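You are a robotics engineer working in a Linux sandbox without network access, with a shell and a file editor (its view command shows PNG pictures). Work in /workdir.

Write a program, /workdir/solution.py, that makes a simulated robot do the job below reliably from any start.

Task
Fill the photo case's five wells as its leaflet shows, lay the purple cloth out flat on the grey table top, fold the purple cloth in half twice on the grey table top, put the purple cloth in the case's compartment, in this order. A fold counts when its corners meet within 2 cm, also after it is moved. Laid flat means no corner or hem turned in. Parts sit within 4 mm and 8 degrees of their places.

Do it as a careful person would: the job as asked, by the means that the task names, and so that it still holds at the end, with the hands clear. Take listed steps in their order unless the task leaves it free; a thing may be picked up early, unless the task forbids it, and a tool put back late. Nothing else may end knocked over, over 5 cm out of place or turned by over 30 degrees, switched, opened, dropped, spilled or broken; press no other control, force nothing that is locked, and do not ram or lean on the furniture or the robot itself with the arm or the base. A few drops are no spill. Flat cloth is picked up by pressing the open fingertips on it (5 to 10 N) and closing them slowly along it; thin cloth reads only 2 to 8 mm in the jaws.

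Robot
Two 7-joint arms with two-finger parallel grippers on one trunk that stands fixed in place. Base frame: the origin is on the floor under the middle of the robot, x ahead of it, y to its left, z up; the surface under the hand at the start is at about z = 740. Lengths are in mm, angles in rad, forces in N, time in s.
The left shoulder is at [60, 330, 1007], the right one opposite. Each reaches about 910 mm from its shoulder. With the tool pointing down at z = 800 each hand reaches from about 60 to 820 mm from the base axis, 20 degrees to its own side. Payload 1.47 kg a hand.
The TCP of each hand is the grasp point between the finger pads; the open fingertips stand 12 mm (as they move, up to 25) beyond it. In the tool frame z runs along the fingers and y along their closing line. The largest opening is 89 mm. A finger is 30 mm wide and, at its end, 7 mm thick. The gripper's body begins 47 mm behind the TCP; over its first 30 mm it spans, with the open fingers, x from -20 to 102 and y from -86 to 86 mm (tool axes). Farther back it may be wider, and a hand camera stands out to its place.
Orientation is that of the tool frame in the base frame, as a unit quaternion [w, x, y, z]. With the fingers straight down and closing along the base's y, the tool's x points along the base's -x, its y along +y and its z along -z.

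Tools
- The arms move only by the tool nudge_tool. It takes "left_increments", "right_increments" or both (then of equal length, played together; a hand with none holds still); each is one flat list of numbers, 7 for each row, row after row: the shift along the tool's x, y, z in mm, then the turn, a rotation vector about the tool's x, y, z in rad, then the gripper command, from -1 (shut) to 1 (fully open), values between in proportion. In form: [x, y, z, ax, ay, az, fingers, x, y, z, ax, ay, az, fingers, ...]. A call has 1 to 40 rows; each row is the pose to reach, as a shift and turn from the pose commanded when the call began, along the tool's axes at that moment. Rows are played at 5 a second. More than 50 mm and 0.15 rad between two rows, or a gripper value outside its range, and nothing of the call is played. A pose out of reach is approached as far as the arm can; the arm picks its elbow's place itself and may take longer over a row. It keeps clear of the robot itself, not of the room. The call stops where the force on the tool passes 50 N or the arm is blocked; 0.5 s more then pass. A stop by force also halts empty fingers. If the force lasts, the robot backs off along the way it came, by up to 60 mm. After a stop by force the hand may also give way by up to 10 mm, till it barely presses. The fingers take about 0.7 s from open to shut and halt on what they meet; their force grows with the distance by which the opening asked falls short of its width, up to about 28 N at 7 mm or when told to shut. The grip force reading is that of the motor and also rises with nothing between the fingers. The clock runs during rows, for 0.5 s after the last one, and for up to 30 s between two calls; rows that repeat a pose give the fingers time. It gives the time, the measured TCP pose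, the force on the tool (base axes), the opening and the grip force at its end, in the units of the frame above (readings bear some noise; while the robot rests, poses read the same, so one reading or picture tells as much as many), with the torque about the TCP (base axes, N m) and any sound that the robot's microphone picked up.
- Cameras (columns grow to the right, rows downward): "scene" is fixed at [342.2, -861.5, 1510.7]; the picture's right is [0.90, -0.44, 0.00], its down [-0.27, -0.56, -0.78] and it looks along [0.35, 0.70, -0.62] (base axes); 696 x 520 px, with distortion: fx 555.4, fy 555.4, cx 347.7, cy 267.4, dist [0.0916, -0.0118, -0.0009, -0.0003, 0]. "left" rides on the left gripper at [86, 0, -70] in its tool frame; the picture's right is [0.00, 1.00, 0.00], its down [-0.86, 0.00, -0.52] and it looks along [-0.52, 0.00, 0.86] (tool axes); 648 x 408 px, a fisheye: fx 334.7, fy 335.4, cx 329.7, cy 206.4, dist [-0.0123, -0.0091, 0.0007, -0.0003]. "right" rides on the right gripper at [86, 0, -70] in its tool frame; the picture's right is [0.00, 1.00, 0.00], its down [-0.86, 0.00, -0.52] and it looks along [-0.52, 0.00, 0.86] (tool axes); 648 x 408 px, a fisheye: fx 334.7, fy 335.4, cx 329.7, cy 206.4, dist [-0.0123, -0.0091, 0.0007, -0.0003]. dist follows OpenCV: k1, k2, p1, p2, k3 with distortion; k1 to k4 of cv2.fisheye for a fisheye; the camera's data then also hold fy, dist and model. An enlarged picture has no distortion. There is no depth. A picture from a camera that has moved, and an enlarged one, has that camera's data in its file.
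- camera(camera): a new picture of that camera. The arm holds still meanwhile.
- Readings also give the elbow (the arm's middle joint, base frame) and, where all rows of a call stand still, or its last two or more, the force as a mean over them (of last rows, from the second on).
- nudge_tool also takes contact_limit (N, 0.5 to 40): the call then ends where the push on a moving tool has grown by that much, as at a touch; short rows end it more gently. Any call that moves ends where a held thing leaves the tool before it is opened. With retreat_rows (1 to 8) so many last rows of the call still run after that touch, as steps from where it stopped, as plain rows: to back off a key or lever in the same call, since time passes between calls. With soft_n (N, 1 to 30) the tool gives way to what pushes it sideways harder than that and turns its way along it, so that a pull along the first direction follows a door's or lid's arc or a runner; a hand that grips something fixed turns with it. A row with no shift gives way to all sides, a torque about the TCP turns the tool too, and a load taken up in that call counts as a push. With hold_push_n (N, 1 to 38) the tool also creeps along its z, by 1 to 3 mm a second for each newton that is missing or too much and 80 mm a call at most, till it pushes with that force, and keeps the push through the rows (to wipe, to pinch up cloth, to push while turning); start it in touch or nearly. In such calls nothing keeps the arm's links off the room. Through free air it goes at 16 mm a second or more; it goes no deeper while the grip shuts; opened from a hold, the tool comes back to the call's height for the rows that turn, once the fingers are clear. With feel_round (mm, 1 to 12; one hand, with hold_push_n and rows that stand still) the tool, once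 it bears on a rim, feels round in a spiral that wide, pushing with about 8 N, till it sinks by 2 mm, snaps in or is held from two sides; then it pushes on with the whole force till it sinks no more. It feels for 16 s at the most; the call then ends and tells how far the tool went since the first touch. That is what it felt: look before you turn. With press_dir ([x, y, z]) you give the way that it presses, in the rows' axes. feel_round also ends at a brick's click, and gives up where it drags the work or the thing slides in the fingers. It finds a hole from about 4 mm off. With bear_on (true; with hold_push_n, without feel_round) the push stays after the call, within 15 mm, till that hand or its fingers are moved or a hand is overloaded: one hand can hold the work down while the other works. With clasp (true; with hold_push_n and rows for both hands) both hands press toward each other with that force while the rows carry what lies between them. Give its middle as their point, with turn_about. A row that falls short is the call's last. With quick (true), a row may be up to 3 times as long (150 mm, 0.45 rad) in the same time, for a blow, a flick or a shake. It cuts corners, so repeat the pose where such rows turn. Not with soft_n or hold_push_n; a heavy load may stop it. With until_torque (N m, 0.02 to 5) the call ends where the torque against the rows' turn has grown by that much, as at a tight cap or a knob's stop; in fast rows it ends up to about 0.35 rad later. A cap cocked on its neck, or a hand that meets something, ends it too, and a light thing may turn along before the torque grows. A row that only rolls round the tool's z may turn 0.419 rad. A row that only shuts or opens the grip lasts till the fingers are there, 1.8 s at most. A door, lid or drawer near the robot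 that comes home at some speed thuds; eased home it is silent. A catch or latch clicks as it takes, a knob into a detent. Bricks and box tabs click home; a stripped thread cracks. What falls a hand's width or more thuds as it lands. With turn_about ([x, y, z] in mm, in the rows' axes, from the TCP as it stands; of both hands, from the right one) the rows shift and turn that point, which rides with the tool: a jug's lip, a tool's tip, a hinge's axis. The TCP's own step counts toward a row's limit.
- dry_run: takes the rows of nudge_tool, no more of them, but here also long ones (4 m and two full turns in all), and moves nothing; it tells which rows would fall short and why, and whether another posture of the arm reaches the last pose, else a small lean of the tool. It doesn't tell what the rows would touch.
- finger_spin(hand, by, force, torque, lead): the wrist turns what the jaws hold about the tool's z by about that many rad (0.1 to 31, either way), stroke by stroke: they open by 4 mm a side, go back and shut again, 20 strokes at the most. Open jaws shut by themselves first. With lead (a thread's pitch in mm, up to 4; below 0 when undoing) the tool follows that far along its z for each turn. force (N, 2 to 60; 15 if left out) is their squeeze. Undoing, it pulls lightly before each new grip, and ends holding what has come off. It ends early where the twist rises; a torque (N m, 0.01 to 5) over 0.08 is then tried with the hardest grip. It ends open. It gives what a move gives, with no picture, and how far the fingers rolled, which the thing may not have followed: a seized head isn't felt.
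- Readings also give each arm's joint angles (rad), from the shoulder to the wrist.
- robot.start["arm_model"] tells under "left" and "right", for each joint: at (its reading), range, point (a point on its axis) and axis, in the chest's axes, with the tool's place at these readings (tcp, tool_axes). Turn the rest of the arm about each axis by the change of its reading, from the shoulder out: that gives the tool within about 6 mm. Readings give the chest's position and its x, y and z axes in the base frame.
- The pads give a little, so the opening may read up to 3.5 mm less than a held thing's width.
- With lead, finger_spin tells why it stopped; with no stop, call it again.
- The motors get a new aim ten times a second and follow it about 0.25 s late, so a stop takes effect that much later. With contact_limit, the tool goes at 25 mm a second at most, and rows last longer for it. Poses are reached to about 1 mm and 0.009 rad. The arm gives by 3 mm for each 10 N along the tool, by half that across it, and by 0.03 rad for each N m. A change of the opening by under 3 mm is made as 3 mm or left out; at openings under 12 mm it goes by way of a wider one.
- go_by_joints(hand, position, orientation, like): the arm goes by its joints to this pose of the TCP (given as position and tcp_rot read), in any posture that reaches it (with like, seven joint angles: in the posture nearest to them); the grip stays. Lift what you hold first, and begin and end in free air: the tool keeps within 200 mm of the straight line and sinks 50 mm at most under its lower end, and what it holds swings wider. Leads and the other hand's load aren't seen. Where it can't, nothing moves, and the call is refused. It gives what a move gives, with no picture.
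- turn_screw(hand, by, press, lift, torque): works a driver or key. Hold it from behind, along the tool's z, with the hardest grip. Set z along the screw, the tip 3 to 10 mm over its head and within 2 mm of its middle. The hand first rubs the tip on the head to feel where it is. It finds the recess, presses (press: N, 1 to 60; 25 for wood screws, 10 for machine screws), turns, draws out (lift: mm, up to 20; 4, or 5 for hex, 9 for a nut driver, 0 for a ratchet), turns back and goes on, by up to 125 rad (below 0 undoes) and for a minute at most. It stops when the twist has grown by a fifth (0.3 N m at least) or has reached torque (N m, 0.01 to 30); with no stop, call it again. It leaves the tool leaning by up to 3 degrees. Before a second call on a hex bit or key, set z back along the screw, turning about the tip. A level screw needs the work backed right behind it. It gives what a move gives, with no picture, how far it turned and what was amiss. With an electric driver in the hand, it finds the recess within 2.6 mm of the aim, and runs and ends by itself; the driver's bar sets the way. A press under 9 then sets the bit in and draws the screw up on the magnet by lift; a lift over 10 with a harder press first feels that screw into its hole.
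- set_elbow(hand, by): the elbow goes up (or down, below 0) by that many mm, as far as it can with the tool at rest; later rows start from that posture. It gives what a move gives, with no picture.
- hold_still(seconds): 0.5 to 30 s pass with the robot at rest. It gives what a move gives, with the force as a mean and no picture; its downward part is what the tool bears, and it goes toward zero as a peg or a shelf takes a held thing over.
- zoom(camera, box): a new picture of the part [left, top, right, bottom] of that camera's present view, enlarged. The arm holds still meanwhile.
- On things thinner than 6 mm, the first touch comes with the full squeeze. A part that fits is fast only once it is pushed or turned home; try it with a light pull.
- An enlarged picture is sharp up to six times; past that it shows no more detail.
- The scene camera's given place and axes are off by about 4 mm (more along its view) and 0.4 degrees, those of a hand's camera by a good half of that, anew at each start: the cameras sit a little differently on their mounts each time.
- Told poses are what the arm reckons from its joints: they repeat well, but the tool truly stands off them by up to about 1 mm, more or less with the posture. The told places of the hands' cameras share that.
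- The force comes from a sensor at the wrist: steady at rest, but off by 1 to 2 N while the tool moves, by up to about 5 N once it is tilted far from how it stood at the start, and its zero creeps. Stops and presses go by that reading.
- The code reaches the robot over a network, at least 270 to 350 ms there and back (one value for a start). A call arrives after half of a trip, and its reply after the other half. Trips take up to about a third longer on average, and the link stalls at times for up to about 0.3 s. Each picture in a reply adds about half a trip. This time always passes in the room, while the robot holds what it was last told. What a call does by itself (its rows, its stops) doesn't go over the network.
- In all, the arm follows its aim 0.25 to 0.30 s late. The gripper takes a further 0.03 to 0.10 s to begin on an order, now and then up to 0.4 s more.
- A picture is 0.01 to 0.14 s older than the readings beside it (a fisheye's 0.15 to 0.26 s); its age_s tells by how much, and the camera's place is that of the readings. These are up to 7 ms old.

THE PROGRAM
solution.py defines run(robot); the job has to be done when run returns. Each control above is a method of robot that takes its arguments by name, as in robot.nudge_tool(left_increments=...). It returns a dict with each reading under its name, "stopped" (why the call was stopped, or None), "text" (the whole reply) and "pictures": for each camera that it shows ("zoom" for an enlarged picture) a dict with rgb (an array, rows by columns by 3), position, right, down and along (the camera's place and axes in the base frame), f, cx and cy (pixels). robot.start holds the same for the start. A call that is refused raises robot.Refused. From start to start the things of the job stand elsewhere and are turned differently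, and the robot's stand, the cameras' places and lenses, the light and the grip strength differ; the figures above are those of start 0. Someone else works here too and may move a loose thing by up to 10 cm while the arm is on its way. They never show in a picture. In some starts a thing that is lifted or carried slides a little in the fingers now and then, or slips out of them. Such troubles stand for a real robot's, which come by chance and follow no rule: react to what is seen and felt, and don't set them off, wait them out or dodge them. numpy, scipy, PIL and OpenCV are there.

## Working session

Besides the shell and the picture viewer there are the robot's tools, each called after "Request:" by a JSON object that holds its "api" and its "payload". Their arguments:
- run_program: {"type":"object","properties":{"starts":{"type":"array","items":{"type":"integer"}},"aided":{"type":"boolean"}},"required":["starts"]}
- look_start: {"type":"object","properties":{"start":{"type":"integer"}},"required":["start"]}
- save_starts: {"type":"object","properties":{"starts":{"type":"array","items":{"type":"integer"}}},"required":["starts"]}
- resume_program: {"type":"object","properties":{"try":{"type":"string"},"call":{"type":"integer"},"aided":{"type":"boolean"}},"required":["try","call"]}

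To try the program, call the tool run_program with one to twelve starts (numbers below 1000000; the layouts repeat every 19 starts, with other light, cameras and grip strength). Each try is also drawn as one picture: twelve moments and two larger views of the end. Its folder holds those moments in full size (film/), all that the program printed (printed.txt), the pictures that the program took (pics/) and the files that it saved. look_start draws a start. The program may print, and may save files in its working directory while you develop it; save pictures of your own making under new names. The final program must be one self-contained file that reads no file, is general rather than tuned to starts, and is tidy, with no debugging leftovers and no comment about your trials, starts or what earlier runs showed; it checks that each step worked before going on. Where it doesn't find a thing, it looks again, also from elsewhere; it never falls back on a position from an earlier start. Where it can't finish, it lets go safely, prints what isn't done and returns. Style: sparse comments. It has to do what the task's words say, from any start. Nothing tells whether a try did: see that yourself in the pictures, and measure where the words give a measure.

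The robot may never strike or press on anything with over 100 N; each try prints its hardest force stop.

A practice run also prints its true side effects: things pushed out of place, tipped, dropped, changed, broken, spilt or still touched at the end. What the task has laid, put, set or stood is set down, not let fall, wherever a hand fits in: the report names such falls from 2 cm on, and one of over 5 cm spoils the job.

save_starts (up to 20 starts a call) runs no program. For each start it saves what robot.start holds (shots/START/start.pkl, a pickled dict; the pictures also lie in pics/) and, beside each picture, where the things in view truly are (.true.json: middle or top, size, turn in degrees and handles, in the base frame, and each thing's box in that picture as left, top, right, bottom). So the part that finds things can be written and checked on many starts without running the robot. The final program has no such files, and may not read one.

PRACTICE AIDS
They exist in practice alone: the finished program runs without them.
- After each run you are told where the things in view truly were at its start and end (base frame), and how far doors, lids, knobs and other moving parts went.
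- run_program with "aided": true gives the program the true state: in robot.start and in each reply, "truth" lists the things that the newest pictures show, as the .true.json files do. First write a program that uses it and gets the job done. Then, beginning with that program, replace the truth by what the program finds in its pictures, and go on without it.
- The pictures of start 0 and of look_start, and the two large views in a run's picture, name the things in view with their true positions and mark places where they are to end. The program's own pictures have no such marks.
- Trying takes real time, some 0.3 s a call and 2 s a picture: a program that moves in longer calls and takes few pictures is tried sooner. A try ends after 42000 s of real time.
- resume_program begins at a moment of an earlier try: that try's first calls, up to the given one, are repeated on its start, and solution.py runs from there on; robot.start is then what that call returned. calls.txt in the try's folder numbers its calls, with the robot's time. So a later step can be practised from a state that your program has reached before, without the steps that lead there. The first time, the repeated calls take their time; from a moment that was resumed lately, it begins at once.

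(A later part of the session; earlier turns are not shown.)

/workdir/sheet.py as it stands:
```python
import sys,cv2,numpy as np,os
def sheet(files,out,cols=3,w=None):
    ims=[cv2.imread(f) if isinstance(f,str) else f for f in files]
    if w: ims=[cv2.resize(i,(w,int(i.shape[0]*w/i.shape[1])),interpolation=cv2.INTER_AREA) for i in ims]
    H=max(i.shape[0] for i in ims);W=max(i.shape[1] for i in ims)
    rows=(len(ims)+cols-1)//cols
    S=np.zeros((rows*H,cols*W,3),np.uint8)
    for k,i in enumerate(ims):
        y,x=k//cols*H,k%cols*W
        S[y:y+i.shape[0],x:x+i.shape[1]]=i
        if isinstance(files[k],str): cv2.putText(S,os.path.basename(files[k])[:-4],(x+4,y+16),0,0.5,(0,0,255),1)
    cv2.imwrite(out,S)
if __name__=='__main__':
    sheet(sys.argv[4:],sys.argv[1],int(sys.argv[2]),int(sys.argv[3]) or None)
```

```bash
cd /workdir && sed -n 288,302p src/cloth.py; cat src/clothsee.py; cat ll lx; cat v/x_65.py
```

```text
        sheet = Sheet(CLOTH_SIDE - 42, 328 - inset, 90, 18, SLANT if over else -SLANT, brink)

        def lure(centres, goal):
            return anywhere(centres, goal) + 1.5 * (goal != 0)

        def frames(grasp, end, goal):
            middle, span = grasp.middle + (60 if over else -60) * heading(grasp.ahead), grasp.span - 6
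            return [grasp.start, grasp.frame(middle, grasp.ahead, 140, span),
                    *sheet.carry(grasp, middle, grasp.ahead, end, goal, span), *sheet.lay(grasp, end, goal)]

        way = self.planner.best_way(sorted(grasps, key=lambda item: item[0])[:120], sheet, lure, frames)
        if way is None:
            return False
        say("  neat", "OVER" if over else "same" if inset < 30 else "deep", way[2], [c for c, g in grasps if g is way[0]], min(c for c, g in grasps))
        grasp, end, self.ahead, route = way


# ---------------------------------------------------------------- seeing the cloth

CLOTH_SIDE = 340.0


def fit_line(points):
    middle = points.mean(0)
    return middle, np.linalg.svd(points - middle, full_matrices=False)[2][0]


def crossing(first, second):
    steps = np.linalg.lstsq(np.array([first[1], -second[1]]).T, second[0] - first[0], rcond=None)[0]
    return first[0] + steps[0] * first[1]


class Tip:
    """A bend in the cloth's outline, outward or as a notch; `flaw` is near 0 for a crisp corner."""

    def __init__(self, outline, index, notch):
        self.index, self.notch = index, notch
        around = np.take(outline, np.arange(index - 35, index + 36), axis=0, mode="wrap")
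        lines = fit_line(around[:26]), fit_line(around[-26:])
        self.sides = [line[1] * np.sign(line[1] @ (line[0] - outline[index])) for line in lines]
        self.angle = angle_between(*self.sides)
        self.xy = around[27 + np.argmin(around[27:44] @ sum(self.sides))]
        self.inside = around[35] + 22 * unit(around.mean(0) - around[35])
        self.blunt = min(norm(crossing(*lines) - self.xy), 40.0)
        self.corner = crossing(*lines) if self.blunt < 12 else self.xy
        self.flaw = min(max(self.blunt - 4, 0) / 10 + max(abs(self.angle - 90) - 6, 0) / 15 + 4 * notch, 4)


class Silhouette:
    """The cloth as seen from above, on the plane at height z; its outline runs counter-clockwise in 2 mm steps."""

    def __init__(self, view, middle, z):
        grid = lattice(middle - 340, middle + 340, 1)
        self.view, self.low, self.z = view, grid[0, 0], z
        purple = np.uint8(likeness(view.tone(at(grid, z)), "sheen") > 0.7)
        self.mask = np.uint8(ndimage.binary_fill_holes(largest_blob(cv2.morphologyEx(purple, cv2.MORPH_CLOSE, disc(3)))))
        self.share = self.mask.sum() / CLOTH_SIDE ** 2
        if self.share < 0.03:
            return
        self.centre = grid[self.mask > 0].mean(0)
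        self.depths = cv2.distanceTransform(self.mask, cv2.DIST_L2, 5) - cv2.distanceTransform(1 - self.mask, cv2.DIST_L2, 5)
        contour = max(cv2.findContours(self.mask, cv2.RETR_EXTERNAL, cv2.CHAIN_APPROX_NONE)[0], key=len)
        contour = ndimage.gaussian_filter1d(contour[:, 0] + self.low, 1.0, axis=0, mode="wrap")
        length = np.r_[0, np.cumsum(np.linalg.norm(np.diff(contour, axis=0), axis=1))]
        self.outline = np.stack([np.interp(np.arange(length[-1], 0, -2.0), length, column) for column in contour.T], -1)
        bend = self.bends(20)
        self.tips = [Tip(self.outline, i, sign < 0) for sign in (1, -1)
                     for i in np.flatnonzero((sign * bend == ndimage.maximum_filter1d(sign * bend, 41, mode="wrap")) & (sign * bend > 35))]

    def bends(self, steps):
        """The degrees by which the outline turns left at each of its points, between chords of that many steps."""
        back, ahead = self.outline - np.roll(self.outline, steps, 0), np.roll(self.outline, -steps, 0) - self.outline
        return np.degrees(np.arctan2(dot(left_of(back.T).T, ahead), dot(back, ahead)))

    def between(self, first, second):
        return np.arange(first.index, first.index + (second.index - first.index) % len(self.outline)) % len(self.outline)

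    def roughness(self, xy):
        """How much the shading varies on the cloth round that point: near 0 on a smooth sheet, 1 or more on a bunch."""
        grid = lattice(xy - 28, xy + 28, 1)
        slope = ndimage.gaussian_gradient_magnitude(np.nan_to_num(self.view.tone(at(grid, self.z))[..., 2]), 1.2)
        inside = self.depth(grid) > 5
        return 4 * ramp(slope[inside], 0.008, 0.048).sum() / (inside.sum() + 1)

    def depth(self, points):
        """How far inside the outline the points lie."""
        column, row = np.moveaxis(np.clip(np.round(np.asarray(points)[..., :2] - self.low).astype(int), 0, 679), -1, 0)
        return self.depths[row, column]

    def bulge(self, first, second):
        """How far the outline strays from the straight line on its way from one tip to the other."""
        arc = self.outline[self.between(first, second)]
        return np.abs((first.corner - arc) @ left_of(unit(second.corner - first.corner))).max()

    @cached_property
    def edges(self):
        """Start and end of the four straight sides that fit the outline, counter-clockwise."""
        corners = cv2.boxPoints(cv2.minAreaRect(np.float32(self.outline))).astype(float)
        for _ in range(2):
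            marks = np.linspace(corners, np.roll(corners, -1, 0), 31, axis=1)[:, 3:-3]
            lines = [fit_line(side) for side in self.outline[np.linalg.norm(marks[:, :, None] - self.outline, axis=3).argmin(2)]]
            corners = np.array([crossing(lines[k - 1], lines[k]) for k in range(4)])
        return np.stack([corners, np.roll(corners, -1, 0)], 1)

    def overhangs(self):
        """The ways from the corners of the fitted sides to the outline's own tips."""
        corners = self.edges[:, :1]
        ways = self.outline - corners
        weights = np.exp(dot(ways, unit(corners - self.centre)) / 1.5)[..., None]
        return (weights * ways).sum(1) / weights.sum(1)

    def curls(self, other):
        """Each corner with the height of its tip, from the parallax against a picture from elsewhere."""
        corners = self.edges[:, 0]
        same = np.linalg.norm(corners[:, None] - other.edges[:, 0], axis=2).argmin(1)
        parallax = np.subtract(*[(corners - view.origin[:2]) / (view.origin[2] - self.z) for view in (other.view, self.view)])
        return list(zip(corners, dot(other.overhangs()[same] - self.overhangs(), parallax) / np.maximum(dot(parallax, parallax), 0.1)))

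    def is_oblong(self, short, long, waves, blunt):
        """Whether the sides' lengths lie in these ranges, with the outline and the corners that near to them."""
        lengths = np.sort([length_of(edge) for edge in self.edges])
        depths = self.depth(np.linspace(self.edges[:, 0], self.edges[:, 1], 31))
        say("  oblong", lengths, np.abs(depths[4:-4]).max(), depths.max(), depths.min())
        return (short[0] < lengths[0] and lengths[1] < short[1] and long[0] < lengths[2] and lengths[3] < long[1]
                and max(depths.max(), -depths[4:-4].min()) < waves and depths.min() > -blunt)

    def inside(self, edge, inset, share=0.5):
        """The point that far in from an edge, at that share of its length."""
        along, foot = unit(edge[1] - edge[0]), edge[0] + share * (edge[1] - edge[0])
        return foot + (inset - self.depth(foot + np.outer(range(-25, 26, 5), along)).mean()) * left_of(along)

    def edge_facing(self, ahead):
        return min(self.edges, key=lambda edge: abs(wrap(facing(edge) - ahead)))

    def matches(self, view, xy):
        """Whether the picture still shows this outline round that point."""
        grid = lattice(xy[:2] - 130, xy[:2] + 130, 3)
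        tone, depth = view.tone(at(grid, self.z)), self.depth(grid)
        telling = np.isfinite(tone[..., 0]) & (np.abs(depth) > 8) & (np.abs(depth) < 22)
        wrong = ((likeness(tone, "sheen") > 0.7) != (depth > 0)) & telling
        say("  match", wrong.sum(), telling.sum())
        return wrong.sum() <= 0.1 * telling.sum()


def clings(view, hand):
    """Whether cloth hides a good part of a finger pad."""
    pads = [hand.pos + skin([block + [[2], [-2]]], 4) @ hand.rot.T for block in finger_blocks(hand.width)[::4]]
    return any((likeness(view.tone(pad), "purple") > 0.7).mean() > 0.3 for pad in pads)


def length_of(edge):
    return norm(edge[1] - edge[0])


def facing(edge):
    return bearing(edge[1] - edge[0]) - 90
#!/bin/bash
cd /workdir; date
for d in $(ls -d runs/* | tail -${1:-1}); do echo "== $d"; grep -v "^\[" $d/log.txt | grep -v "match\|^  w \|room" | sed 's/\.0\b//g; s/, /,/g; s/\[\[[0-9]*,[0-9]*,[0-9]*,[0-9]*,.*//' | uniq | cut -c1-200; grep '!!' $d/log.txt | grep -v "as was asked" | sed 's/ q\[[^]]*\]//g' | cut -c1-330; grep -c "set_elbow\|go_by" $d/log.txt; done
#!/bin/bash
# lx RUN_start from to : compact log lines between call numbers
awk -v a=$2 -v b=$3 '/^\[/{n=substr($1,2)+0} n>=a && n<=b' /workdir/runs/$1/log.txt | sed 's/ real=[0-9./]*//; s/\.0\b//g; s/, /,/g; s/the force on the tool changed by as much as was asked.*/touch/' | sed -E 's/([0-9]{2,})\.[0-9]/\1/g' | cut -c1-${4:-200}

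Spy.cap=62*60
def _L(*w,speed=150,yaw=0): return w,speed,yaw
_end=[(66,36,1,40),(0,12,0,40)]
VARS=dict(base=_L((312,158,4,0),(235,132,4,12),*_end),
 early=_L((312,158,4,40),(235,132,4,40),*_end),
 e60=_L((312,158,4,60),(235,132,4,60),(66,36,1,52),(0,16,0,50)),
 steep=_L((190,158,4,40),(36,36,1,40),(0,12,0,40)),
 long=_L((320,158,4,40),(170,115,4,40),(36,36,1,40),(0,12,0,40)),
 yawp=_L((312,158,4,40),(235,132,4,40),*_end,yaw=25),
 yawm=_L((312,158,4,40),(235,132,4,40),*_end,yaw=-25),
 fast=_L((312,158,4,40),(235,132,4,40),*_end,speed=480))
_bw0=Planner.best_way
def _bw(self,grasps,sheet,*a,**k):
    self.way=_bw0(self,grasps,sheet,*a,**k); self.sheet=sheet; return self.way
Planner.best_way=_bw
def _true(): return np.array(Spy.me.truth['purple cloth']['own_corners'])
_fold0=Folder.fold
def _fold(self,shape):
    C=_true(); r=_fold0(self,shape); self.order=None
    if r:
        self.top=(C[:,:2]-C[:,:2].mean(0))@heading(self.planner.way[0].ahead)<0
        say('  F1Z',[('T' if t else 'B')+str(round(z-741)) for t,z in zip(self.top,C[:,2])])
    return r
Folder.fold=_fold
_lc0=Folder.least_curl
def _lc(self,shape):
    r=_lc0(self,shape); C=_true()
    say('  CURL',[(round(z),round(C[np.linalg.norm(C[:,:2]-xy,axis=1).argmin(),2]-741)) for xy,z in self.curls],r); return r
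Folder.least_curl=_lc
def _rep(f,name,goal,side):
    C=_true()[f.order]; m=C.mean(0); D=C-m; a=heading(goal)
    say('  REP',name,'fwd',(D[:,:2]@a).round(),'lat',(side*D[:,:2]@left_of(a)).round(),'z',(C[:,2]-741).round(),'max',round(np.linalg.norm(C[:,None]-C,axis=2).max()),[h.width for h in f.robot.hands])
_pd0=Folder.pinch_doubled
def _pd(self,grasp,route,shape):
    x=Spy.me; b=self.robot; C=_true(); front=(C[:,:2]-grasp.middle)@heading(grasp.ahead)>0
    pick=lambda t,f:int(np.argmax((self.top==t)&(front==f)))
    self.order=[pick(1,1),pick(0,1),pick(0,0),pick(1,0)]
    _,end,goal,_=self.planner.way; sheet=self.planner.sheet; self.side=side=grasp.sides[0]
    say('  STRIP lat',(side*(C[self.order,:2]-C[:,:2].mean(0))@heading(grasp.ahead+90)).round(),'along',((C[self.order,:2]-grasp.middle)@heading(grasp.ahead)).round(),'z',C[self.order,2]-741)
    if not _pd0(self,grasp,route,shape): say('  CLAMP fail'); return False
    if time.time()-x.t0>52*60: return True
    names=list(VARS)[:-1]; k=x.no%7; names=(names[k:]+names[:k])[:6]+['fast']*(x.no%2)
    if not self.carry(route,1,-4): return True
    hang={h:r[-5] for h,r in route.items()}; _rep(self,'hang',goal,side)
    for name in names:
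        w,speed,yaw=VARS[name]
        frames=[grasp.frame(end-back*heading(goal),goal+side*yaw*(h>100),h,sheet.span-slack,s) for back,h,slack,s in w]
        up=grasp.frame(end-150*heading(goal),goal,sheet.top,sheet.span-4,0)
        st=self.planner.steer(grasp,frames+[up],True)
        if not st: say('  REP',name,'no way'); continue
        r=st[1]; b.follow({h:p[:1] for h,p in r.items()},speed=150)
        if name in ('early','base'):
            _rep(self,name+'.0',goal,side); b.follow({h:p[1:2] for h,p in r.items()},speed=150); _rep(self,name+'.1',goal,side); b.follow({h:p[2:-2] for h,p in r.items()},speed=150)
        else: b.follow({h:p[1:-2] for h,p in r.items()},speed=speed,**(dict(quick=True) if speed>250 else {}))
        b.follow({h:p[-2:-1] for h,p in r.items()},speed=60); _rep(self,name,goal,side)
        b.follow({h:[p[-1],hang[h]] for h,p in r.items()},speed=150)
        if not all(map(holds_cloth,route)): say('  LOST'); break
    _rep(self,'hang2',goal,side)
    for h in route: route[h][1:-4]=[hang[h]]
    return True
Folder.pinch_doubled=_pd
_survey0=Folder.survey
def _survey(self,*a,**k):
    s=_survey0(self,*a,**k)
    if getattr(self,'order',None) and s.share<0.3: _rep(self,'seen',self.ahead,self.side)
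    return s
Folder.survey=_survey
def _work(self):
    x=Spy.me; f=self.folder; f.chance=np.random.default_rng(x.no)
    self.room.survey(); self.done=1; self.packer.make_room()
    s=f.survey()
    while 1:
        s=self.fold_and_stow(self.lay_flat(s))
        if self.done==5: say('SUCCESS'); return
        say('PHASE again')
Job.work=_work
```

```bash
cd /workdir && for s in 168 175 166; do echo == $s; grep -n -E "oblong|PHASE|survey|inside|STOP|END|scoop|stow" runs/065_start$s/log.txt | cut -c1-220 | tail -n 45; done
```

```text
== 168
8:survey [397.9, 181.9] 21.1 [([492.0, 199.0], 3.5), ([498.0, 286.0], 2.2), ([434.0, 313.0], 2.5), ([386.0, 278.0], 0.6), ([316.0, 46.0], 3.7), ([442.0, 173.0], 4), ([496.0, 267.0], 4), ([458.0, 231.0], 4)] [68, 269, 134
39:survey [494.6, 157.9] 49.8 [([399.0, 9.0], 1.2), ([635.0, 66.0], 0.9), ([625.0, 284.0], 1.8), ([344.0, 238.0], 0.0), ([614.0, 71.0], 4), ([614.0, 185.0], 4), ([587.0, 250.0], 4)] [233, 261, 187, 289]
68:survey [539.6, 224.6] 76.1 [([698.0, 55.0], 1.8), ([671.0, 385.0], 0.0), ([344.0, 332.0], 0.0), ([397.0, 117.0], 1.6), ([419.0, 171.0], 4), ([672.0, 73.0], 4)] [265, 266, 323, 351]
95:survey [431.1, 263.7] 100.9 [([599.0, 101.0], 0.1), ([600.0, 434.0], 0.0), ([260.0, 429.0], 0.2), ([266.0, 96.0], 0.7)] [343, 338, 337, 346]
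97:  oblong [337.0, 337.9, 343.1, 345.6] 5.0 4.0 -5.0
102:survey [427.4, 266.1] 101.0 [([596.0, 104.0], 0.0), ([597.0, 436.0], 0.0), ([254.0, 432.0], 0.1), ([263.0, 98.0], 0.6)] [343, 338, 337, 346]
106:  oblong [337.1, 338.3, 343.0, 345.4] 5.0 4.0 -5.1969
111:survey [429.3, 264.3] 101.2 [([598.0, 103.0], 0.2), ([599.0, 433.0], 0.0), ([256.0, 429.0], 0.0), ([265.0, 80.0], 1.3)] [344, 338, 337, 346]
119:PHASE fold the cloth
144:survey [465.0, 168.1] 51.8 [([325.0, 36.0], 0.0), ([655.0, 128.0], 0.0), ([610.0, 293.0], 0.0), ([274.0, 199.0], 0.0)] [174, 342, 172, 347]
146:  oblong [172.2, 173.6, 341.9, 347.2] 3.0 3.0 -5.6
147:PHASE fold the cloth again
221:survey [431.7, 185.5] 26.7 [([394.0, 71.0], 0.0), ([546.0, 141.0], 0.0), ([465.0, 305.0], 0.0), ([315.0, 222.0], 0.0)] [172, 170, 185, 173]
224:  oblong [170.4, 172.5, 173.3, 185.0] 2.1969 2.8 -5.6
225:  oblong [170.4, 172.5, 173.3, 185.0] 2.1969 2.8 -5.6
226:PHASE again
251:survey [564.2, 178.8] 39.5 [([552.0, 51.0], 2.3), ([632.0, 101.0], 4), ([690.0, 190.0], 3.7), ([647.0, 312.0], 0.7), ([528.0, 279.0], 4), ([477.0, 241.0], 4), ([424.0, 136.0], 1.9), ([451.0, 79.0], 2.4), ([606.0, 93.
282:survey [531.1, 215.2] 56.0 [([531.0, 26.0], 1.9), ([646.0, 76.0], 1.4), ([633.0, 285.0], 3.6), ([560.0, 400.0], 0.2), ([377.0, 318.0], 0.0)] [336, 161, 337, 233]
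314:survey [554.8, 243.0] 54.3 [([508.0, 50.0], 4), ([653.0, 76.0], 0.3), ([623.0, 417.0], 1.6), ([504.0, 429.0], 4), ([442.0, 387.0], 2.0), ([477.0, 87.0], 4), ([497.0, 407.0], 4)] [358, 166, 360, 189]
346:survey [554.1, 256.2] 54.9 [([639.0, 75.0], 0.2), ([653.0, 419.0], 0.6), ([521.0, 449.0], 4), ([464.0, 415.0], 4), ([450.0, 111.0], 3.5), ([521.0, 74.0], 3.9), ([487.0, 413.0], 4), ([473.0, 107.0], 4)] [178, 356, 182
376:survey [532.6, 258.4] 65.3 [([565.0, 70.0], 4), ([636.0, 76.0], 0.2), ([645.0, 429.0], 0.0), ([442.0, 446.0], 0.0), ([414.0, 101.0], 0.0)] [229, 359, 201, 339]
394:survey [515.9, 265.1] 59.8 [([546.0, 82.0], 4), ([621.0, 91.0], 0.1), ([610.0, 436.0], 0.0), ([432.0, 441.0], 0.9), ([427.0, 103.0], 1.3)] [337, 219, 357, 183]
416:STOPPED CAP
428:END 1 753.5
== 175
8:survey [398.8, 167.7] 22.0 [([391.0, 50.0], 2.9), ([486.0, 169.0], 4), ([483.0, 225.0], 3.8), ([484.0, 274.0], 4), ([438.0, 303.0], 3.5), ([359.0, 248.0], 0.8), ([310.0, 100.0], 4), ([329.0, 44.0], 2.5), ([482.0, 178.0
41:survey [579.0, 123.5] 57.9 [([685.0, -37.0], 0.1), ([735.0, 231.0], 3.6), ([472.0, 253.0], 2.0), ([439.0, 221.0], 2.4), ([436.0, 46.0], 1.9), ([469.0, 16.0], 4), ([626.0, -37.0], 4), ([437.0, 69.0], 4)] [267, 281, 275
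71:survey [398.8, 241.2] 79.1 [([320.0, 42.0], 0.0), ([577.0, 143.0], 0.9), ([500.0, 423.0], 3.5), ([219.0, 359.0], 0.6), ([489.0, 404.0], 4)] [342, 293, 299, 278]
105:survey [402.3, 214.6] 99.2 [([533.0, 22.0], 0.0), ([600.0, 355.0], 0.6), ([270.0, 407.0], 0.4), ([204.0, 76.0], 0.0)] [338, 337, 337, 341]
111:  oblong [336.9, 337.3, 338.2, 341.2] 3.0 3.0 -9.5907
118:survey [398.2, 212.4] 99.2 [([529.0, 20.0], 0.0), ([595.0, 353.0], 0.6), ([267.0, 405.0], 0.6), ([199.0, 74.0], 0.0)] [339, 337, 337, 341]
136:survey [396.7, 217.1] 98.4 [([534.0, 17.0], 0.0), ([591.0, 353.0], 0.6), ([255.0, 420.0], 0.4), ([204.0, 80.0], 0.0)] [335, 334, 338, 338]
142:  oblong [334.2, 335.3, 337.9, 338.1] 3.1969 5.3938 -4.9968996
148:survey [396.6, 216.7] 98.6 [([534.0, 16.0], 0.0), ([591.0, 348.0], 0.2), ([255.0, 419.0], 0.4), ([204.0, 78.0], 0.0)] [336, 333, 339, 339]
156:PHASE fold the cloth
180:survey [463.5, 169.5] 49.9 [([585.0, 24.0], 0.0), ([497.0, 357.0], 0.1), ([336.0, 309.0], 0.0), ([422.0, -17.0], 0.0)] [336, 168, 343, 169]
182:  oblong [168.5, 169.2, 335.7, 342.9] 2.1969 5.1969 -5.6
183:PHASE fold the cloth again
261:survey [469.9, 106.1] 25.6 [([441.0, -9.0], 0.0), ([589.0, 71.0], 0.3), ([492.0, 225.0], 0.1), ([354.0, 137.0], 0.0)] [169, 169, 184, 166]
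264:  oblong [165.6, 168.8, 168.9, 183.7] 2.8 2.8 -6.1969
265:PHASE put the cloth in the compartment
270:  stow 1.0 right -62 [[517.0, 27.0, 769.0], [599.0, -92.0, 830.0], [567.0, -249.0, 781.0]] [32, 32, 32, 32, 32, 30, 30, 30, 32, 32, 40]
278:  scoop height [np.float64(-3.9943357687094476)]
282:  scooped [5.1]
294:survey [566.0, -163.4] 26.5 [([653.0, -254.0], 0.2), ([647.0, -70.0], 0.1), ([477.0, -81.0], 0.0), ([483.0, -250.0], 0.0)] [171, 169, 186, 173]
301:  inside -8.6
302:  oblong [168.6, 170.7, 172.9, 185.9] 2.0 2.0 -4.9968996
303:  oblong [168.6, 170.7, 172.9, 185.9] 2.0 2.0 -4.9968996
304:PHASE again
328:survey [521.1, 163.6] 34.3 [([419.0, 69.0], 1.3), ([573.0, 95.0], 4), ([682.0, 166.0], 1.9), ([679.0, 258.0], 0.0), ([380.0, 202.0], 2.9), ([332.0, 149.0], 0.0)] [142, 269, 132, 381]
358:survey [351.6, 215.0] 59.7 [([236.0, 19.0], 0.0), ([530.0, 181.0], 0.0), ([313.0, 440.0], 3.7), ([204.0, 67.0], 2.0)] [56, 359, 357, 395]
387:survey [522.1, 184.2] 93.8 [([639.0, -28.0], 0.0), ([714.0, 297.0], 0.1), ([396.0, 390.0], 0.1), ([357.0, 61.0], 1.3)] [313, 337, 340, 332]
416:survey [395.8, 169.9] 82.8 [([457.0, -46.0], 0.0), ([586.0, 260.0], 0.0), ([311.0, 392.0], 0.3), ([227.0, 55.0], 0.5)] [255, 335, 311, 345]
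430:STOPPED CAP
442:END 1 797.7
== 166
8:survey [351.2, 85.6] 21.6 [([393.0, 5.0], 0.0), ([428.0, 95.0], 3.3), ([420.0, 160.0], 3.6), ([435.0, 193.0], 4), ([390.0, 227.0], 1.7), ([333.0, 165.0], 4), ([249.0, -32.0], 1.7), ([383.0, 69.0], 4), ([433.0, 153.0], 
39:survey [485.9, 81.3] 59.5 [([637.0, -17.0], 0.4), ([647.0, 175.0], 4), ([630.0, 226.0], 2.0), ([326.0, 184.0], 0.0), ([388.0, -55.0], 1.4), ([595.0, 195.0], 4)] [254, 248, 233, 320]
70:survey [402.8, 106.7] 76.7 [([438.0, -71.0], 3.4), ([514.0, -29.0], 3.3), ([585.0, 240.0], 1.3), ([294.0, 286.0], 0.8), ([206.0, 41.0], 0.2), ([492.0, 222.0], 4)] [304, 325, 303, 267]
101:survey [468.0, 47.3] 90.9 [([599.0, -114.0], 1.9), ([626.0, -81.0], 4), ([625.0, 218.0], 0.0), ([302.0, 197.0], 0.0), ([312.0, -125.0], 0.2)] [325, 315, 328, 330]
131:survey [423.4, 197.0] 98.2 [([621.0, 80.0], 0.6), ([547.0, 395.0], 0.0), ([226.0, 328.0], 0.1), ([293.0, -1.0], 0.1)] [339, 345, 339, 324]
133:  oblong [323.7, 338.7, 339.1, 345.4] 4.3938 4.3938 -10.187599
163:survey [470.4, 70.4] 93.9 [([651.0, -80.0], 1.1), ([629.0, 242.0], 0.0), ([316.0, 244.0], 0.0), ([313.0, -99.0], 0.1)] [341, 327, 339, 306]
189:survey [432.8, 166.0] 99.0 [([561.0, -24.0], 1.0), ([622.0, 311.0], 0.1), ([284.0, 337.0], 1.3), ([234.0, 29.0], 0.0)] [333, 344, 341, 336]
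191:  oblong [333.0, 336.1, 340.8, 344.0] 3.5969 6.1969 -19.787598
220:survey [469.1, 69.3] 97.5 [([316.0, -109.0], 0.0), ([647.0, -80.0], 1.9), ([628.0, 249.0], 0.0), ([295.0, 234.0], 0.0)] [342, 330, 342, 324]
222:  oblong [324.0, 330.0, 342.3, 342.4] 6.0 6.0 -11.587599
248:survey [426.9, 166.2] 100.0 [([563.0, -25.0], 0.3), ([616.0, 313.0], 0.0), ([278.0, 347.0], 0.4), ([232.0, 28.0], 0.0)] [338, 345, 340, 335]
250:  oblong [335.5, 338.0, 340.5, 345.5] 3.0 3.0 -14.984499
275:survey [476.5, 63.4] 101.0 [([314.0, -116.0], 0.0), ([642.0, -96.0], 1.4), ([635.0, 245.0], 0.0), ([299.0, 227.0], 0.0)] [343, 335, 342, 344]
277:  oblong [335.3, 342.0, 343.4, 343.8] 6.0 5.7938 -8.0
281:survey [476.6, 60.2] 100.9 [([642.0, -99.0], 1.3), ([635.0, 242.0], 0.0), ([300.0, 224.0], 0.0), ([314.0, -120.0], 0.0)] [344, 335, 341, 343]
285:  oblong [335.3, 341.2, 342.9, 343.9] 5.3938 5.7938 -9.0
290:survey [475.9, 62.6] 100.4 [([313.0, -116.0], 0.0), ([644.0, -99.0], 0.3), ([635.0, 242.0], 0.0), ([299.0, 224.0], 0.0)] [341, 334, 341, 343]
294:PHASE fold the cloth
319:survey [483.4, 93.6] 51.0 [([341.0, -34.0], 0.0), ([670.0, 53.0], 0.0), ([629.0, 221.0], 0.2), ([296.0, 131.0], 0.0)] [172, 340, 170, 344]
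321:  oblong [170.3, 171.7, 340.4, 343.7] 2.1969 3.0 -4.2
322:PHASE fold the cloth again
356:survey [483.8, 80.0] 47.0 [([361.0, -49.0], 0.0), ([656.0, 31.0], 0.0), ([629.0, 186.0], 0.8), ([301.0, 110.0], 0.0)] [168, 308, 166, 339]
372:survey [487.9, 76.5] 50.0 [([672.0, 32.0], 0.0), ([632.0, 200.0], 0.2), ([303.0, 114.0], 0.0), ([349.0, -52.0], 0.0)] [168, 337, 169, 343]
374:  oblong [168.1, 168.6, 337.1, 343.3] 4.9968996 6.1969 -6.3968997
375:  oblong [168.1, 168.6, 337.1, 343.3] 4.9968996 6.1969 -6.3968997
376:PHASE fold the cloth again
445:survey [384.6, 44.4] 26.0 [([357.0, -71.0], 0.1), ([500.0, 12.0], 0.1), ([409.0, 160.0], 0.9), ([265.0, 63.0], 0.0)] [163, 169, 180, 184]
448:  oblong [163.1, 168.8, 179.5, 184.3] 3.1969 3.1969 -17.378298
449:  oblong [163.1, 168.8, 179.5, 184.3] 3.1969 3.1969 -17.378298
450:PHASE again
468:STOPPED CAP
480:END 1 830.4
```

```bash
cd /workdir && for s in 163 173 166; do echo == $s; awk '/PHASE fold the cloth again/{p=1} p' runs/065_start$s/log.txt | grep -v "^\[" | grep -v "match\|^  w \|room\|REP [^sh]" | sed 's/\.0\b//g; s/, /,/g' | cut -c1-180 | head -n 48; done
```

```text
== 163
PHASE fold the cloth again
  way 5.6 [('l',[440,169],-90),('r',[440,41],90)] 0 -> [485,25] 315 [[0,0,0,0,0,0,0,0],[0,5,5,0,0,0,5,5]]
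  STRIP lat [2,0,0,-3] along [177,172,-175,-156] z [0,0,1,0]
  crease 2
  LOOP 0
  LOOP 131
  LOOP 133
  pinched [2.4,2] 135
  CLAMP fail
survey [433.1,89.9] 44 [([297,-12],0),([581,3],0),([586,172],0),([268,153],0),([438,21],4)] [162,289,169,324]
   true [[263,153,743],[283,153,741],[593,172,741],[584,171,742]] 0.45 766 d [20,311,9,322,331,302]
   true [[252,155,741],[272,153,741],[609,175,741],[599,173,741]] 0.5 758 d [20,338,10,347,358,328]
survey [432.9,86.5] 49.8 [([274,-14],0),([603,4],0),([602,174],0),([255,155],0),([467,21],4)] [166,334,166,353]
   true [[252,154,742],[272,153,741],[607,175,741],[599,173,741]] 0.5 758 d [20,336,8,348,356,328]
  oblong [166,166.5,333.8,353.5] 11.984499 11 -11.984499
  oblong [166,166.5,333.8,353.5] 11.984499 11 -11.984499
PHASE again
  way 7.8 [('r',[581,129],-1),('l',[279,112],186)] -267 -> [620,190] 0 [[0,0,0,0,0,0,0,0,0,0],[0,0,0,0,0,0,0,0,0,0]]
  neat deep 0 [np.float64(4.837847043448545)] 4.8
  pinched [3.2,3.2]
   true [[258,138,741],[271,139,742],[610,150,741],[602,147,740]] 0.41 766 d [13,339,9,344,352,331]
  lifted [3.2,3.2]
   true [[325,356,1006],[320,338,1011],[319,13,1024],[326,29,1015]] 0.12 1058 d [19,325,20,327,344,309]
  span 306.6 [2.8,3.2]
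   true [[324,364,1006],[320,346,1012],[319,6,1024],[329,23,1017]] 0.11 1060 d [19,340,21,341,358,323]
  way 1.8 [('r',[314,35],-90),('l',[317,345],90)] 0 -> [620,195] 0 [[0,0,0,0,0],[0,0,0,0,-9]]
   true [[589,366,741],[585,348,748],[592,12,760],[605,30,754]] 0.31 795 d [20,336,23,337,355,319]
survey [591.4,187.6] 40.4 [([677,12],1.2),([647,367],0.1),([524,366],0),([529,18],0)] [345,143,348,123]
   true [[600,365,741],[618,348,740],[670,18,741],[666,46,742]] 0.39 770 d [25,334,28,326,354,306]
  way 7.4 [('l',[542,346],270),('r',[546,39],-86)] -179 -> [305,185] 180 [[0,0,0,0,0,0,0],[0,0,0,0,0,0,0]]
  neat same 180 [np.float64(2.470550884223067)] 2.5
  pinched [2.4,4]
   true [[594,368,742],[613,352,741],[668,19,741],[664,48,741]] 0.35 765 d [25,338,29,328,357,308]
  lifted [2.4,4]
   true [[684,341,897],[699,338,952],[705,11,937],[692,8,941]] 0.12 1085 d [57,327,14,336,333,330]
  span 314.3 [2.4,4]
   true [[691,336,897],[701,337,947],[713,7,938],[702,3,940]] 0.09 1084 d [51,330,12,336,332,334]
  way 4.6 [('l',[705,343],270),('r',[705,25],270)] 180 -> [305,195] 180 [[0,0,0,0,0],[0,0,0,0,0]]
   true [[474,332,741],[437,344,743],[462,19,741],[441,18,744]] 0.39 793 d [39,326,21,316,313,326]
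survey [359,192.2] 51 [([439,20],0),([446,353],0.7),([276,365],0),([271,21],0)] [171,345,169,345]
   true [[448,354,747],[413,359,741],[437,18,741],[427,17,743]] 0.5 756 d [36,342,10,338,336,342]
  way 4.6 [('r',[395,43],-93),('l',[402,333],90)] -1 -> [620,190] 0 [[0,0,0,0,0,0,0],[0,0,0,0,0,0,0]]
  neat deep 0 [np.float64(2.7350196231753596)] 2.7
  pinched [3.6,2.4]
   true [[455,335,760],[403,351,762],[413,22,741],[411,21,740]] 0.41 776 d [54,330,2,318,316,331]
  lifted [3.2,2.4]
   true [[384,218,812],[315,350,1061],[327,25,1029],[333,33,1024]] 0.21 1075 d [290,327,11,286,296,320]
  span 297.2 [3.2,2.4]
== 173
PHASE fold the cloth again
  way 8.4 [('l',[430,54],15),('r',[554,89],-165)] -75 -> [455,-30] 285 [[32,28,28,28,29,26,26],[0,-9,-9,-9,-9,-8,-8]]
  STRIP lat [3,1,-2,-2] along [171,173,-172,-174] z [2,2,0,3]
  crease 2
  LOOP 0
  LOOP 109
  LOOP 111
  pinched [0,2] 113
  CLAMP fail
survey [509,69.1] 45.7 [([645,-44],0),([563,234],0),([394,215],0),([491,-112],0)] [343,169,296,163]
   true [[394,215,741],[490,-109,741],[490,-115,741],[396,216,743]] 0.47 765 d [338,6,344,3,344,338]
   true [[391,217,741],[491,-116,741],[491,-119,742],[393,216,742]] 0.48 753 d [348,3,349,2,351,346]
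survey [515.4,70.9] 49.3 [([490,-116],0),([650,-60],0),([557,253],0),([389,216],0)] [350,168,332,163]
   true [[391,216,741],[490,-115,743],[490,-118,744],[392,215,743]] 0.5 753 d [345,3,347,2,348,344]
  oblong [163,168.5,331.5,349.6] 8.196899 10.984499 -6.3938
  oblong [163,168.5,331.5,349.6] 8.196899 10.984499 -6.3938
PHASE again
  way 4.9 [('l',[438,207],-76),('r',[525,-82],-70)] -163 -> [305,110] 180 [[0,0,0,0,0,0,0],[0,0,-5,-5,-5,0,0]]
  neat deep 180 [np.float64(1.9916320289386618)] 2
  pinched [2.4,2.4]
   true [[413,219,741],[505,-107,743],[505,-110,744],[416,219,745]] 0.42 758 d [339,3,341,5,342,338]
  lifted [2.4,2.4]
   true [[658,282,771],[665,-53,770],[678,-60,1008],[655,263,1022]] 0.1 1057 d [335,238,324,252,417,404]
  span 303.6 [2.4,2.4]
   true [[668,276,769],[670,-56,770],[678,-66,1008],[662,268,1014]] 0.1 1055 d [332,238,334,245,417,406]
  way 2.8 [('l',[679,265],270),('r',[678,-43],270)] 180 -> [305,110] 180 [[0,0,0,0,0],[-5,-5,-5,0,0]]
   true [[607,275,741],[587,-48,741],[334,-68,747],[320,263,754]] 0.82 791 d [324,254,331,288,438,410]
survey [424.4,107.4] 88.4 [([555,-64],1.1),([573,271],0.1),([282,277],1),([275,-66],0)] [345,291,338,304]
   true [[577,276,741],[555,-47,741],[312,-61,741],[272,265,741]] 0.86 769 d [324,243,328,305,429,421]
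  way 7 [('r',[537,-43],-93),('l',[555,251],-88)] -4 -> [635,130] 0 [[0,0,0,0,0,0,0],[0,-9,-9,-9,-9,-9,-9]]
  neat same 0 [np.float64(5.275534367879914)] 5.3
  pinched [2.4,2.4]
   true [[558,275,741],[540,-45,740],[312,-61,741],[261,266,743]] 0.83 758 d [321,229,331,297,416,418]
  lifted [2.4,2.4]
   true [[320,298,1075],[316,-25,1053],[296,-55,778],[305,286,764]] 0.13 1088 d [324,277,341,312,462,425]
  span 302.2 [2.4,2.4]
   true [[320,308,1075],[316,-37,1051],[322,-54,778],[327,285,764]] 0.06 1089 d [346,274,339,312,468,431]
  way 1.5 [('r',[317,-23],-90),('l',[319,283],-90)] 0 -> [635,130] 0 [[0,0,0,0,0],[-9,-9,-9,-9,-9]]
   true [[599,306,784],[602,-34,762],[316,-59,741],[301,283,745]] 0.88 796 d [341,288,342,301,464,437]
survey [496.8,125.9] 97.4 [([655,-41],0),([669,304],0),([330,282],0.1),([345,-60],0)] [346,300,347,349]
   true [[673,303,741],[640,-33,745],[345,-59,741],[329,284,745]] 0.95 769 d [338,296,343,345,488,444]
  oblong [299.8,346,346.7,349.1] 4.1969 10.984499 -5.1969
  way 5.3 [('l',[347,262],270),('r',[361,-39],-86)] -177 -> [290,85] 180 [[0,0,0,0,0,0,0],[0,0,0,0,0,0,0]]
  neat same 180 [np.float64(1.6436711534623223)] 1.6
  pinched [2,2.4]
   true [[637,315,741],[643,-15,741],[364,-58,741],[351,270,757]] 0.89 760 d [330,282,329,290,462,408]
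  lifted [2,2.4]
   true [[705,274,774],[706,-53,773],[691,-81,1067],[687,242,1085]] 0.15 1087 d [327,296,324,313,461,430]
== 166
PHASE fold the cloth again
  way 7.5 [('l',[467,154],-75),('r',[500,29],105)] 15 -> [425,-20] 300 [[0,0,0,0,0,0,0,0,0],[0,5,5,0,0,0,0,5,5]]
  STRIP lat [1,-4,1,2] along [171,168,-175,-173] z [0,0,0,0]
  crease 2.4
  LOOP 0
  LOOP 184
  LOOP 186
  pinched [1.5,2.4] 188
  CLAMP fail
survey [483.8,80] 47 [([361,-49],0),([656,31],0),([629,186],0.8),([301,110],0)] [168,308,166,339]
   true [[620,196,743],[631,189,741],[297,107,741],[305,112,741]] 0.48 760 d [13,344,9,326,335,335]
   true [[630,197,744],[635,193,741],[299,109,741],[300,113,741]] 0.5 753 d [7,346,4,341,343,344]
survey [487.9,76.5] 50 [([672,32],0),([632,200],0.2),([303,114],0),([349,-52],0)] [168,337,169,343]
   true [[629,197,743],[634,193,741],[300,109,741],[300,112,741]] 0.51 752 d [7,344,3,340,341,344]
  oblong [168.1,168.6,337.1,343.3] 4.9968996 6.1969 -6.3968997
  oblong [168.1,168.6,337.1,343.3] 4.9968996 6.1969 -6.3968997
PHASE fold the cloth again
  way 7.5 [('l',[472,137],-76),('r',[502,19],104)] 14 -> [425,-20] 300 [[0,0,0,0,0,0,0,0,0],[0,5,5,0,0,0,0,5,5]]
  STRIP lat [3,-3,-1,1] along [167,171,-174,-173] z [2,0,0,0]
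  crease 2.4
  LOOP 0
  LOOP 218
  LOOP 220
  pinched [2.8,2.4] 222
   true [[341,284,755],[323,285,746],[312,292,741],[319,295,745]] 0.07 922 d [20,14,9,27,33,11]
  REP hang fwd [13,3,-8,-8] lat [12,-3,-9,-1] z [14,5,0,4] max 33 [2.8,2.4]
  REP steep fwd [14,-6,-8,1] lat [9,-4,-5,-0] z [0,0,1,1] max 27 [2.4,2.4]
  REP hang2 fwd [16,10,-7,-18] lat [12,-3,-6,-3] z [13,0,0,6] max 38 [2.4,2.4]
   true [[407,193,741],[383,204,741],[377,208,741],[383,203,743]] 0.25 792 d [26,7,8,26,34,2]
survey [384.6,44.4] 26 [([357,-71],0.1),([500,12],0.1),([409,160],0.9),([265,63],0)] [163,169,180,184]
   true [[427,148,741],[402,158,742],[401,159,742],[408,153,744]] 0.27 771 d [27,1,9,20,28,8]
  REP seen fwd [14,-7,-8,1] lat [12,-5,-5,-2] z [0,1,1,3] max 28 [88.8,32.3]
  oblong [163.1,168.8,179.5,184.3] 3.1969 3.1969 -17.378298
  oblong [163.1,168.8,179.5,184.3] 3.1969 3.1969 -17.378298
PHASE again
  pinched [2]
   true [[432,146,741],[409,157,741],[408,157,741],[417,148,744]] 0.25 783 d [25,1,13,15,26,12]
  lifted [2]
   true [[466,-48,872],[372,-37,741],[380,18,761],[433,76,944]] 0.13 1054 d [162,59,199,147,155,240]
  way 0 [('l',[425,4],-72)] -72 -> [530,-35] 285 [[0,0,0,0,0]]
   true [[507,22,741],[420,187,741],[421,249,741],[554,109,741]] 0.26 799 d [187,62,193,99,243,155]
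STOPPED CAP
  way 0 [('l',[521,0],-75)] 15 -> [665,200] 15 [[0,0,0,0,0]]
   true [[551,98,741],[370,97,754],[382,99,747],[611,238,744]] 0.32 799 d [181,14,268,152,169,279]
END 1 830.4
```

```bash
cd /workdir && cat show.py | head -30; python3 show.py 3 440 65_163:131 65_163:133 65_163:135 65_173:109 65_173:111 65_173:113 65_166:184 65_166:186 65_166:188 65_166:218 65_166:220 65_166:222; grep -h -A8 "STRIP" runs/06[2-5]_*/log.txt | grep -E "crease|CLAMP" | head -0; for f in runs/06[45]_*/log.txt; do echo $f $(grep -E "^  crease|^  pinched .* [0-9]+$|^  lifted" $f | grep -B1 -A1 crease | tr -d '\n' | cut -c1-250); done
```

```text
"""show.py cols width RUN_start:n ..."""
import sys,pickle,cv2,numpy as np
from sheet import sheet
ims=[]
for a in sys.argv[3:]:
    r,n=a.split(':'); r,s=r.split('_'); q=pickle.load(open(f'runs/{int(r):03d}_start{s}/pk/{int(n):03d}.pkl','rb'))
    im=cv2.imdecode(q['rgb'],1)[:,:,::-1].copy(); cv2.putText(im,a,(5,24),0,.8,(0,0,255),2); ims.append(im)
sheet(ims,'v/a.png',int(sys.argv[1]),int(sys.argv[2]))
runs/064_start151/log.txt lifted [2.3, 2.3] crease 4.3 pinched [2.0, 4.3] 113 crease 3.9 pinched [2.3, 2.0] 151 crease 2.3 pinched [3.1, 2.3] 187 crease 2.3 pinched [3.9, 2.3] 221
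runs/064_start152/log.txt lifted [2.4, 2.4] crease 6.8 pinched [3.2, 2.4] 135 crease 4.4 pinched [4.0, 2.4] 172
runs/064_start153/log.txt lifted [2.3, 1.9] crease 1.5 pinched [1.5, 1.5] 109 crease 2.3 pinched [2.3, 2.3] 143 crease 2.7 pinched [2.7, 2.7] 180-- lifted [2.3, 2.3] crease 4.9 pinched [1.9, 2.7] 306 crease 1.9 pinched [2.7, 1.9] 343
runs/064_start154/log.txt lifted [2.4, 2.4] crease 4.3 pinched [3.5, 4.3] 94 crease 4.9 pinched [3.2, 4.9] 131 crease 2.7 pinched [2.7, 2.7] 165 crease 4.1 pinched [2.4, 4.1] 203 crease 5.7 pinched [3.5, 5.7] 242 crease 5.7 pinched [3.2, 5.1] 278 crease 2.4 pi
runs/064_start155/log.txt lifted [2.0, 2.0] crease 5.4 pinched [3.1, 2.7] 201
runs/064_start156/log.txt lifted [2.4, 2.0] crease 5.2 pinched [3.6, 4.3] 209 crease 4.8 pinched [3.6, 4.8] 244
runs/064_start157/log.txt lifted [2.4, 2.4] crease 2.8 pinched [3.8, 2.8] 87 crease 4.9 pinched [3.1, 4.9] 123-- lifted [2.4, 2.1] crease 3.1 pinched [3.8, 2.8] 214 crease 4.5 pinched [3.5, 4.5] 248 crease 3.5 pinched [3.1, 2.1] 280
runs/064_start158/log.txt lifted [2.4, 2.4] crease 1.9 pinched [1.9, 1.9] 91-- lifted [2.4, 2.4] crease 1.9 pinched [1.9, 1.9] 197 crease 5.7 pinched [0.0, 1.9] 233 crease 4.9 pinched [0.0, 1.9] 267 crease 9.7 pinched [0.0, 7.3] 314
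runs/064_start159/log.txt lifted [1.9, 1.9] crease 1.7 pinched [2.4, 1.7] 145 crease 2.9 pinched [3.1, 2.9] 179
runs/064_start160/log.txt
runs/064_start161/log.txt lifted [2.3, 2.3] crease 2.9 pinched [3.6, 2.9] 112 crease 4.3 pinched [4.3, 4.3] 146 crease 4.9 pinched [6.8, 2.3] 182 crease 4.9 pinched [4.3, 4.9] 214 crease 5.2 pinched [3.6, 3.6] 249 crease 4.3 pinched [3.2, 4.3] 282
runs/064_start162/log.txt lifted [2.1, 2.1] crease 2.1 pinched [2.1, 2.1] 108 crease 2.1 pinched [2.7, 2.1] 144
runs/065_start163/log.txt lifted [2.4, 2.4] crease 2.0 pinched [2.4, 2.0] 135
runs/065_start164/log.txt lifted [2.0, 2.0] crease 5.9 pinched [3.1, 2.7] 116
runs/065_start165/log.txt
runs/065_start166/log.txt lifted [2.4, 2.0] crease 2.4 pinched [1.5, 2.4] 188 crease 2.4 pinched [2.8, 2.4] 222
runs/065_start167/log.txt lifted [2.3, 2.3] crease 4.4 pinched [3.6, 3.9] 162
runs/065_start168/log.txt lifted [2.5, 2.5] crease 5.3 pinched [3.1, 2.8] 94
runs/065_start169/log.txt lifted [2.3, 2.3] crease 2.6 pinched [3.3, 2.6] 131
runs/065_start170/log.txt lifted [2.3, 2.3] crease 4.8 pinched [3.6, 4.8] 148
runs/065_start171/log.txt lifted [2.0, 2.5] crease 3.2 pinched [4.0, 2.8] 247
runs/065_start172/log.txt lifted [2.4, 2.0] crease 6.0 pinched [5.6, 2.8] 92
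runs/065_start173/log.txt lifted [2.4, 2.0] crease 2.0 pinched [0.0, 2.0] 113-- lifted [2.0, 2.0] crease 6.0 pinched [3.2, 2.7] 271
runs/065_start175/log.txt lifted [2.0, 2.0] crease 5.1 pinched [2.7, 2.4] 119
```

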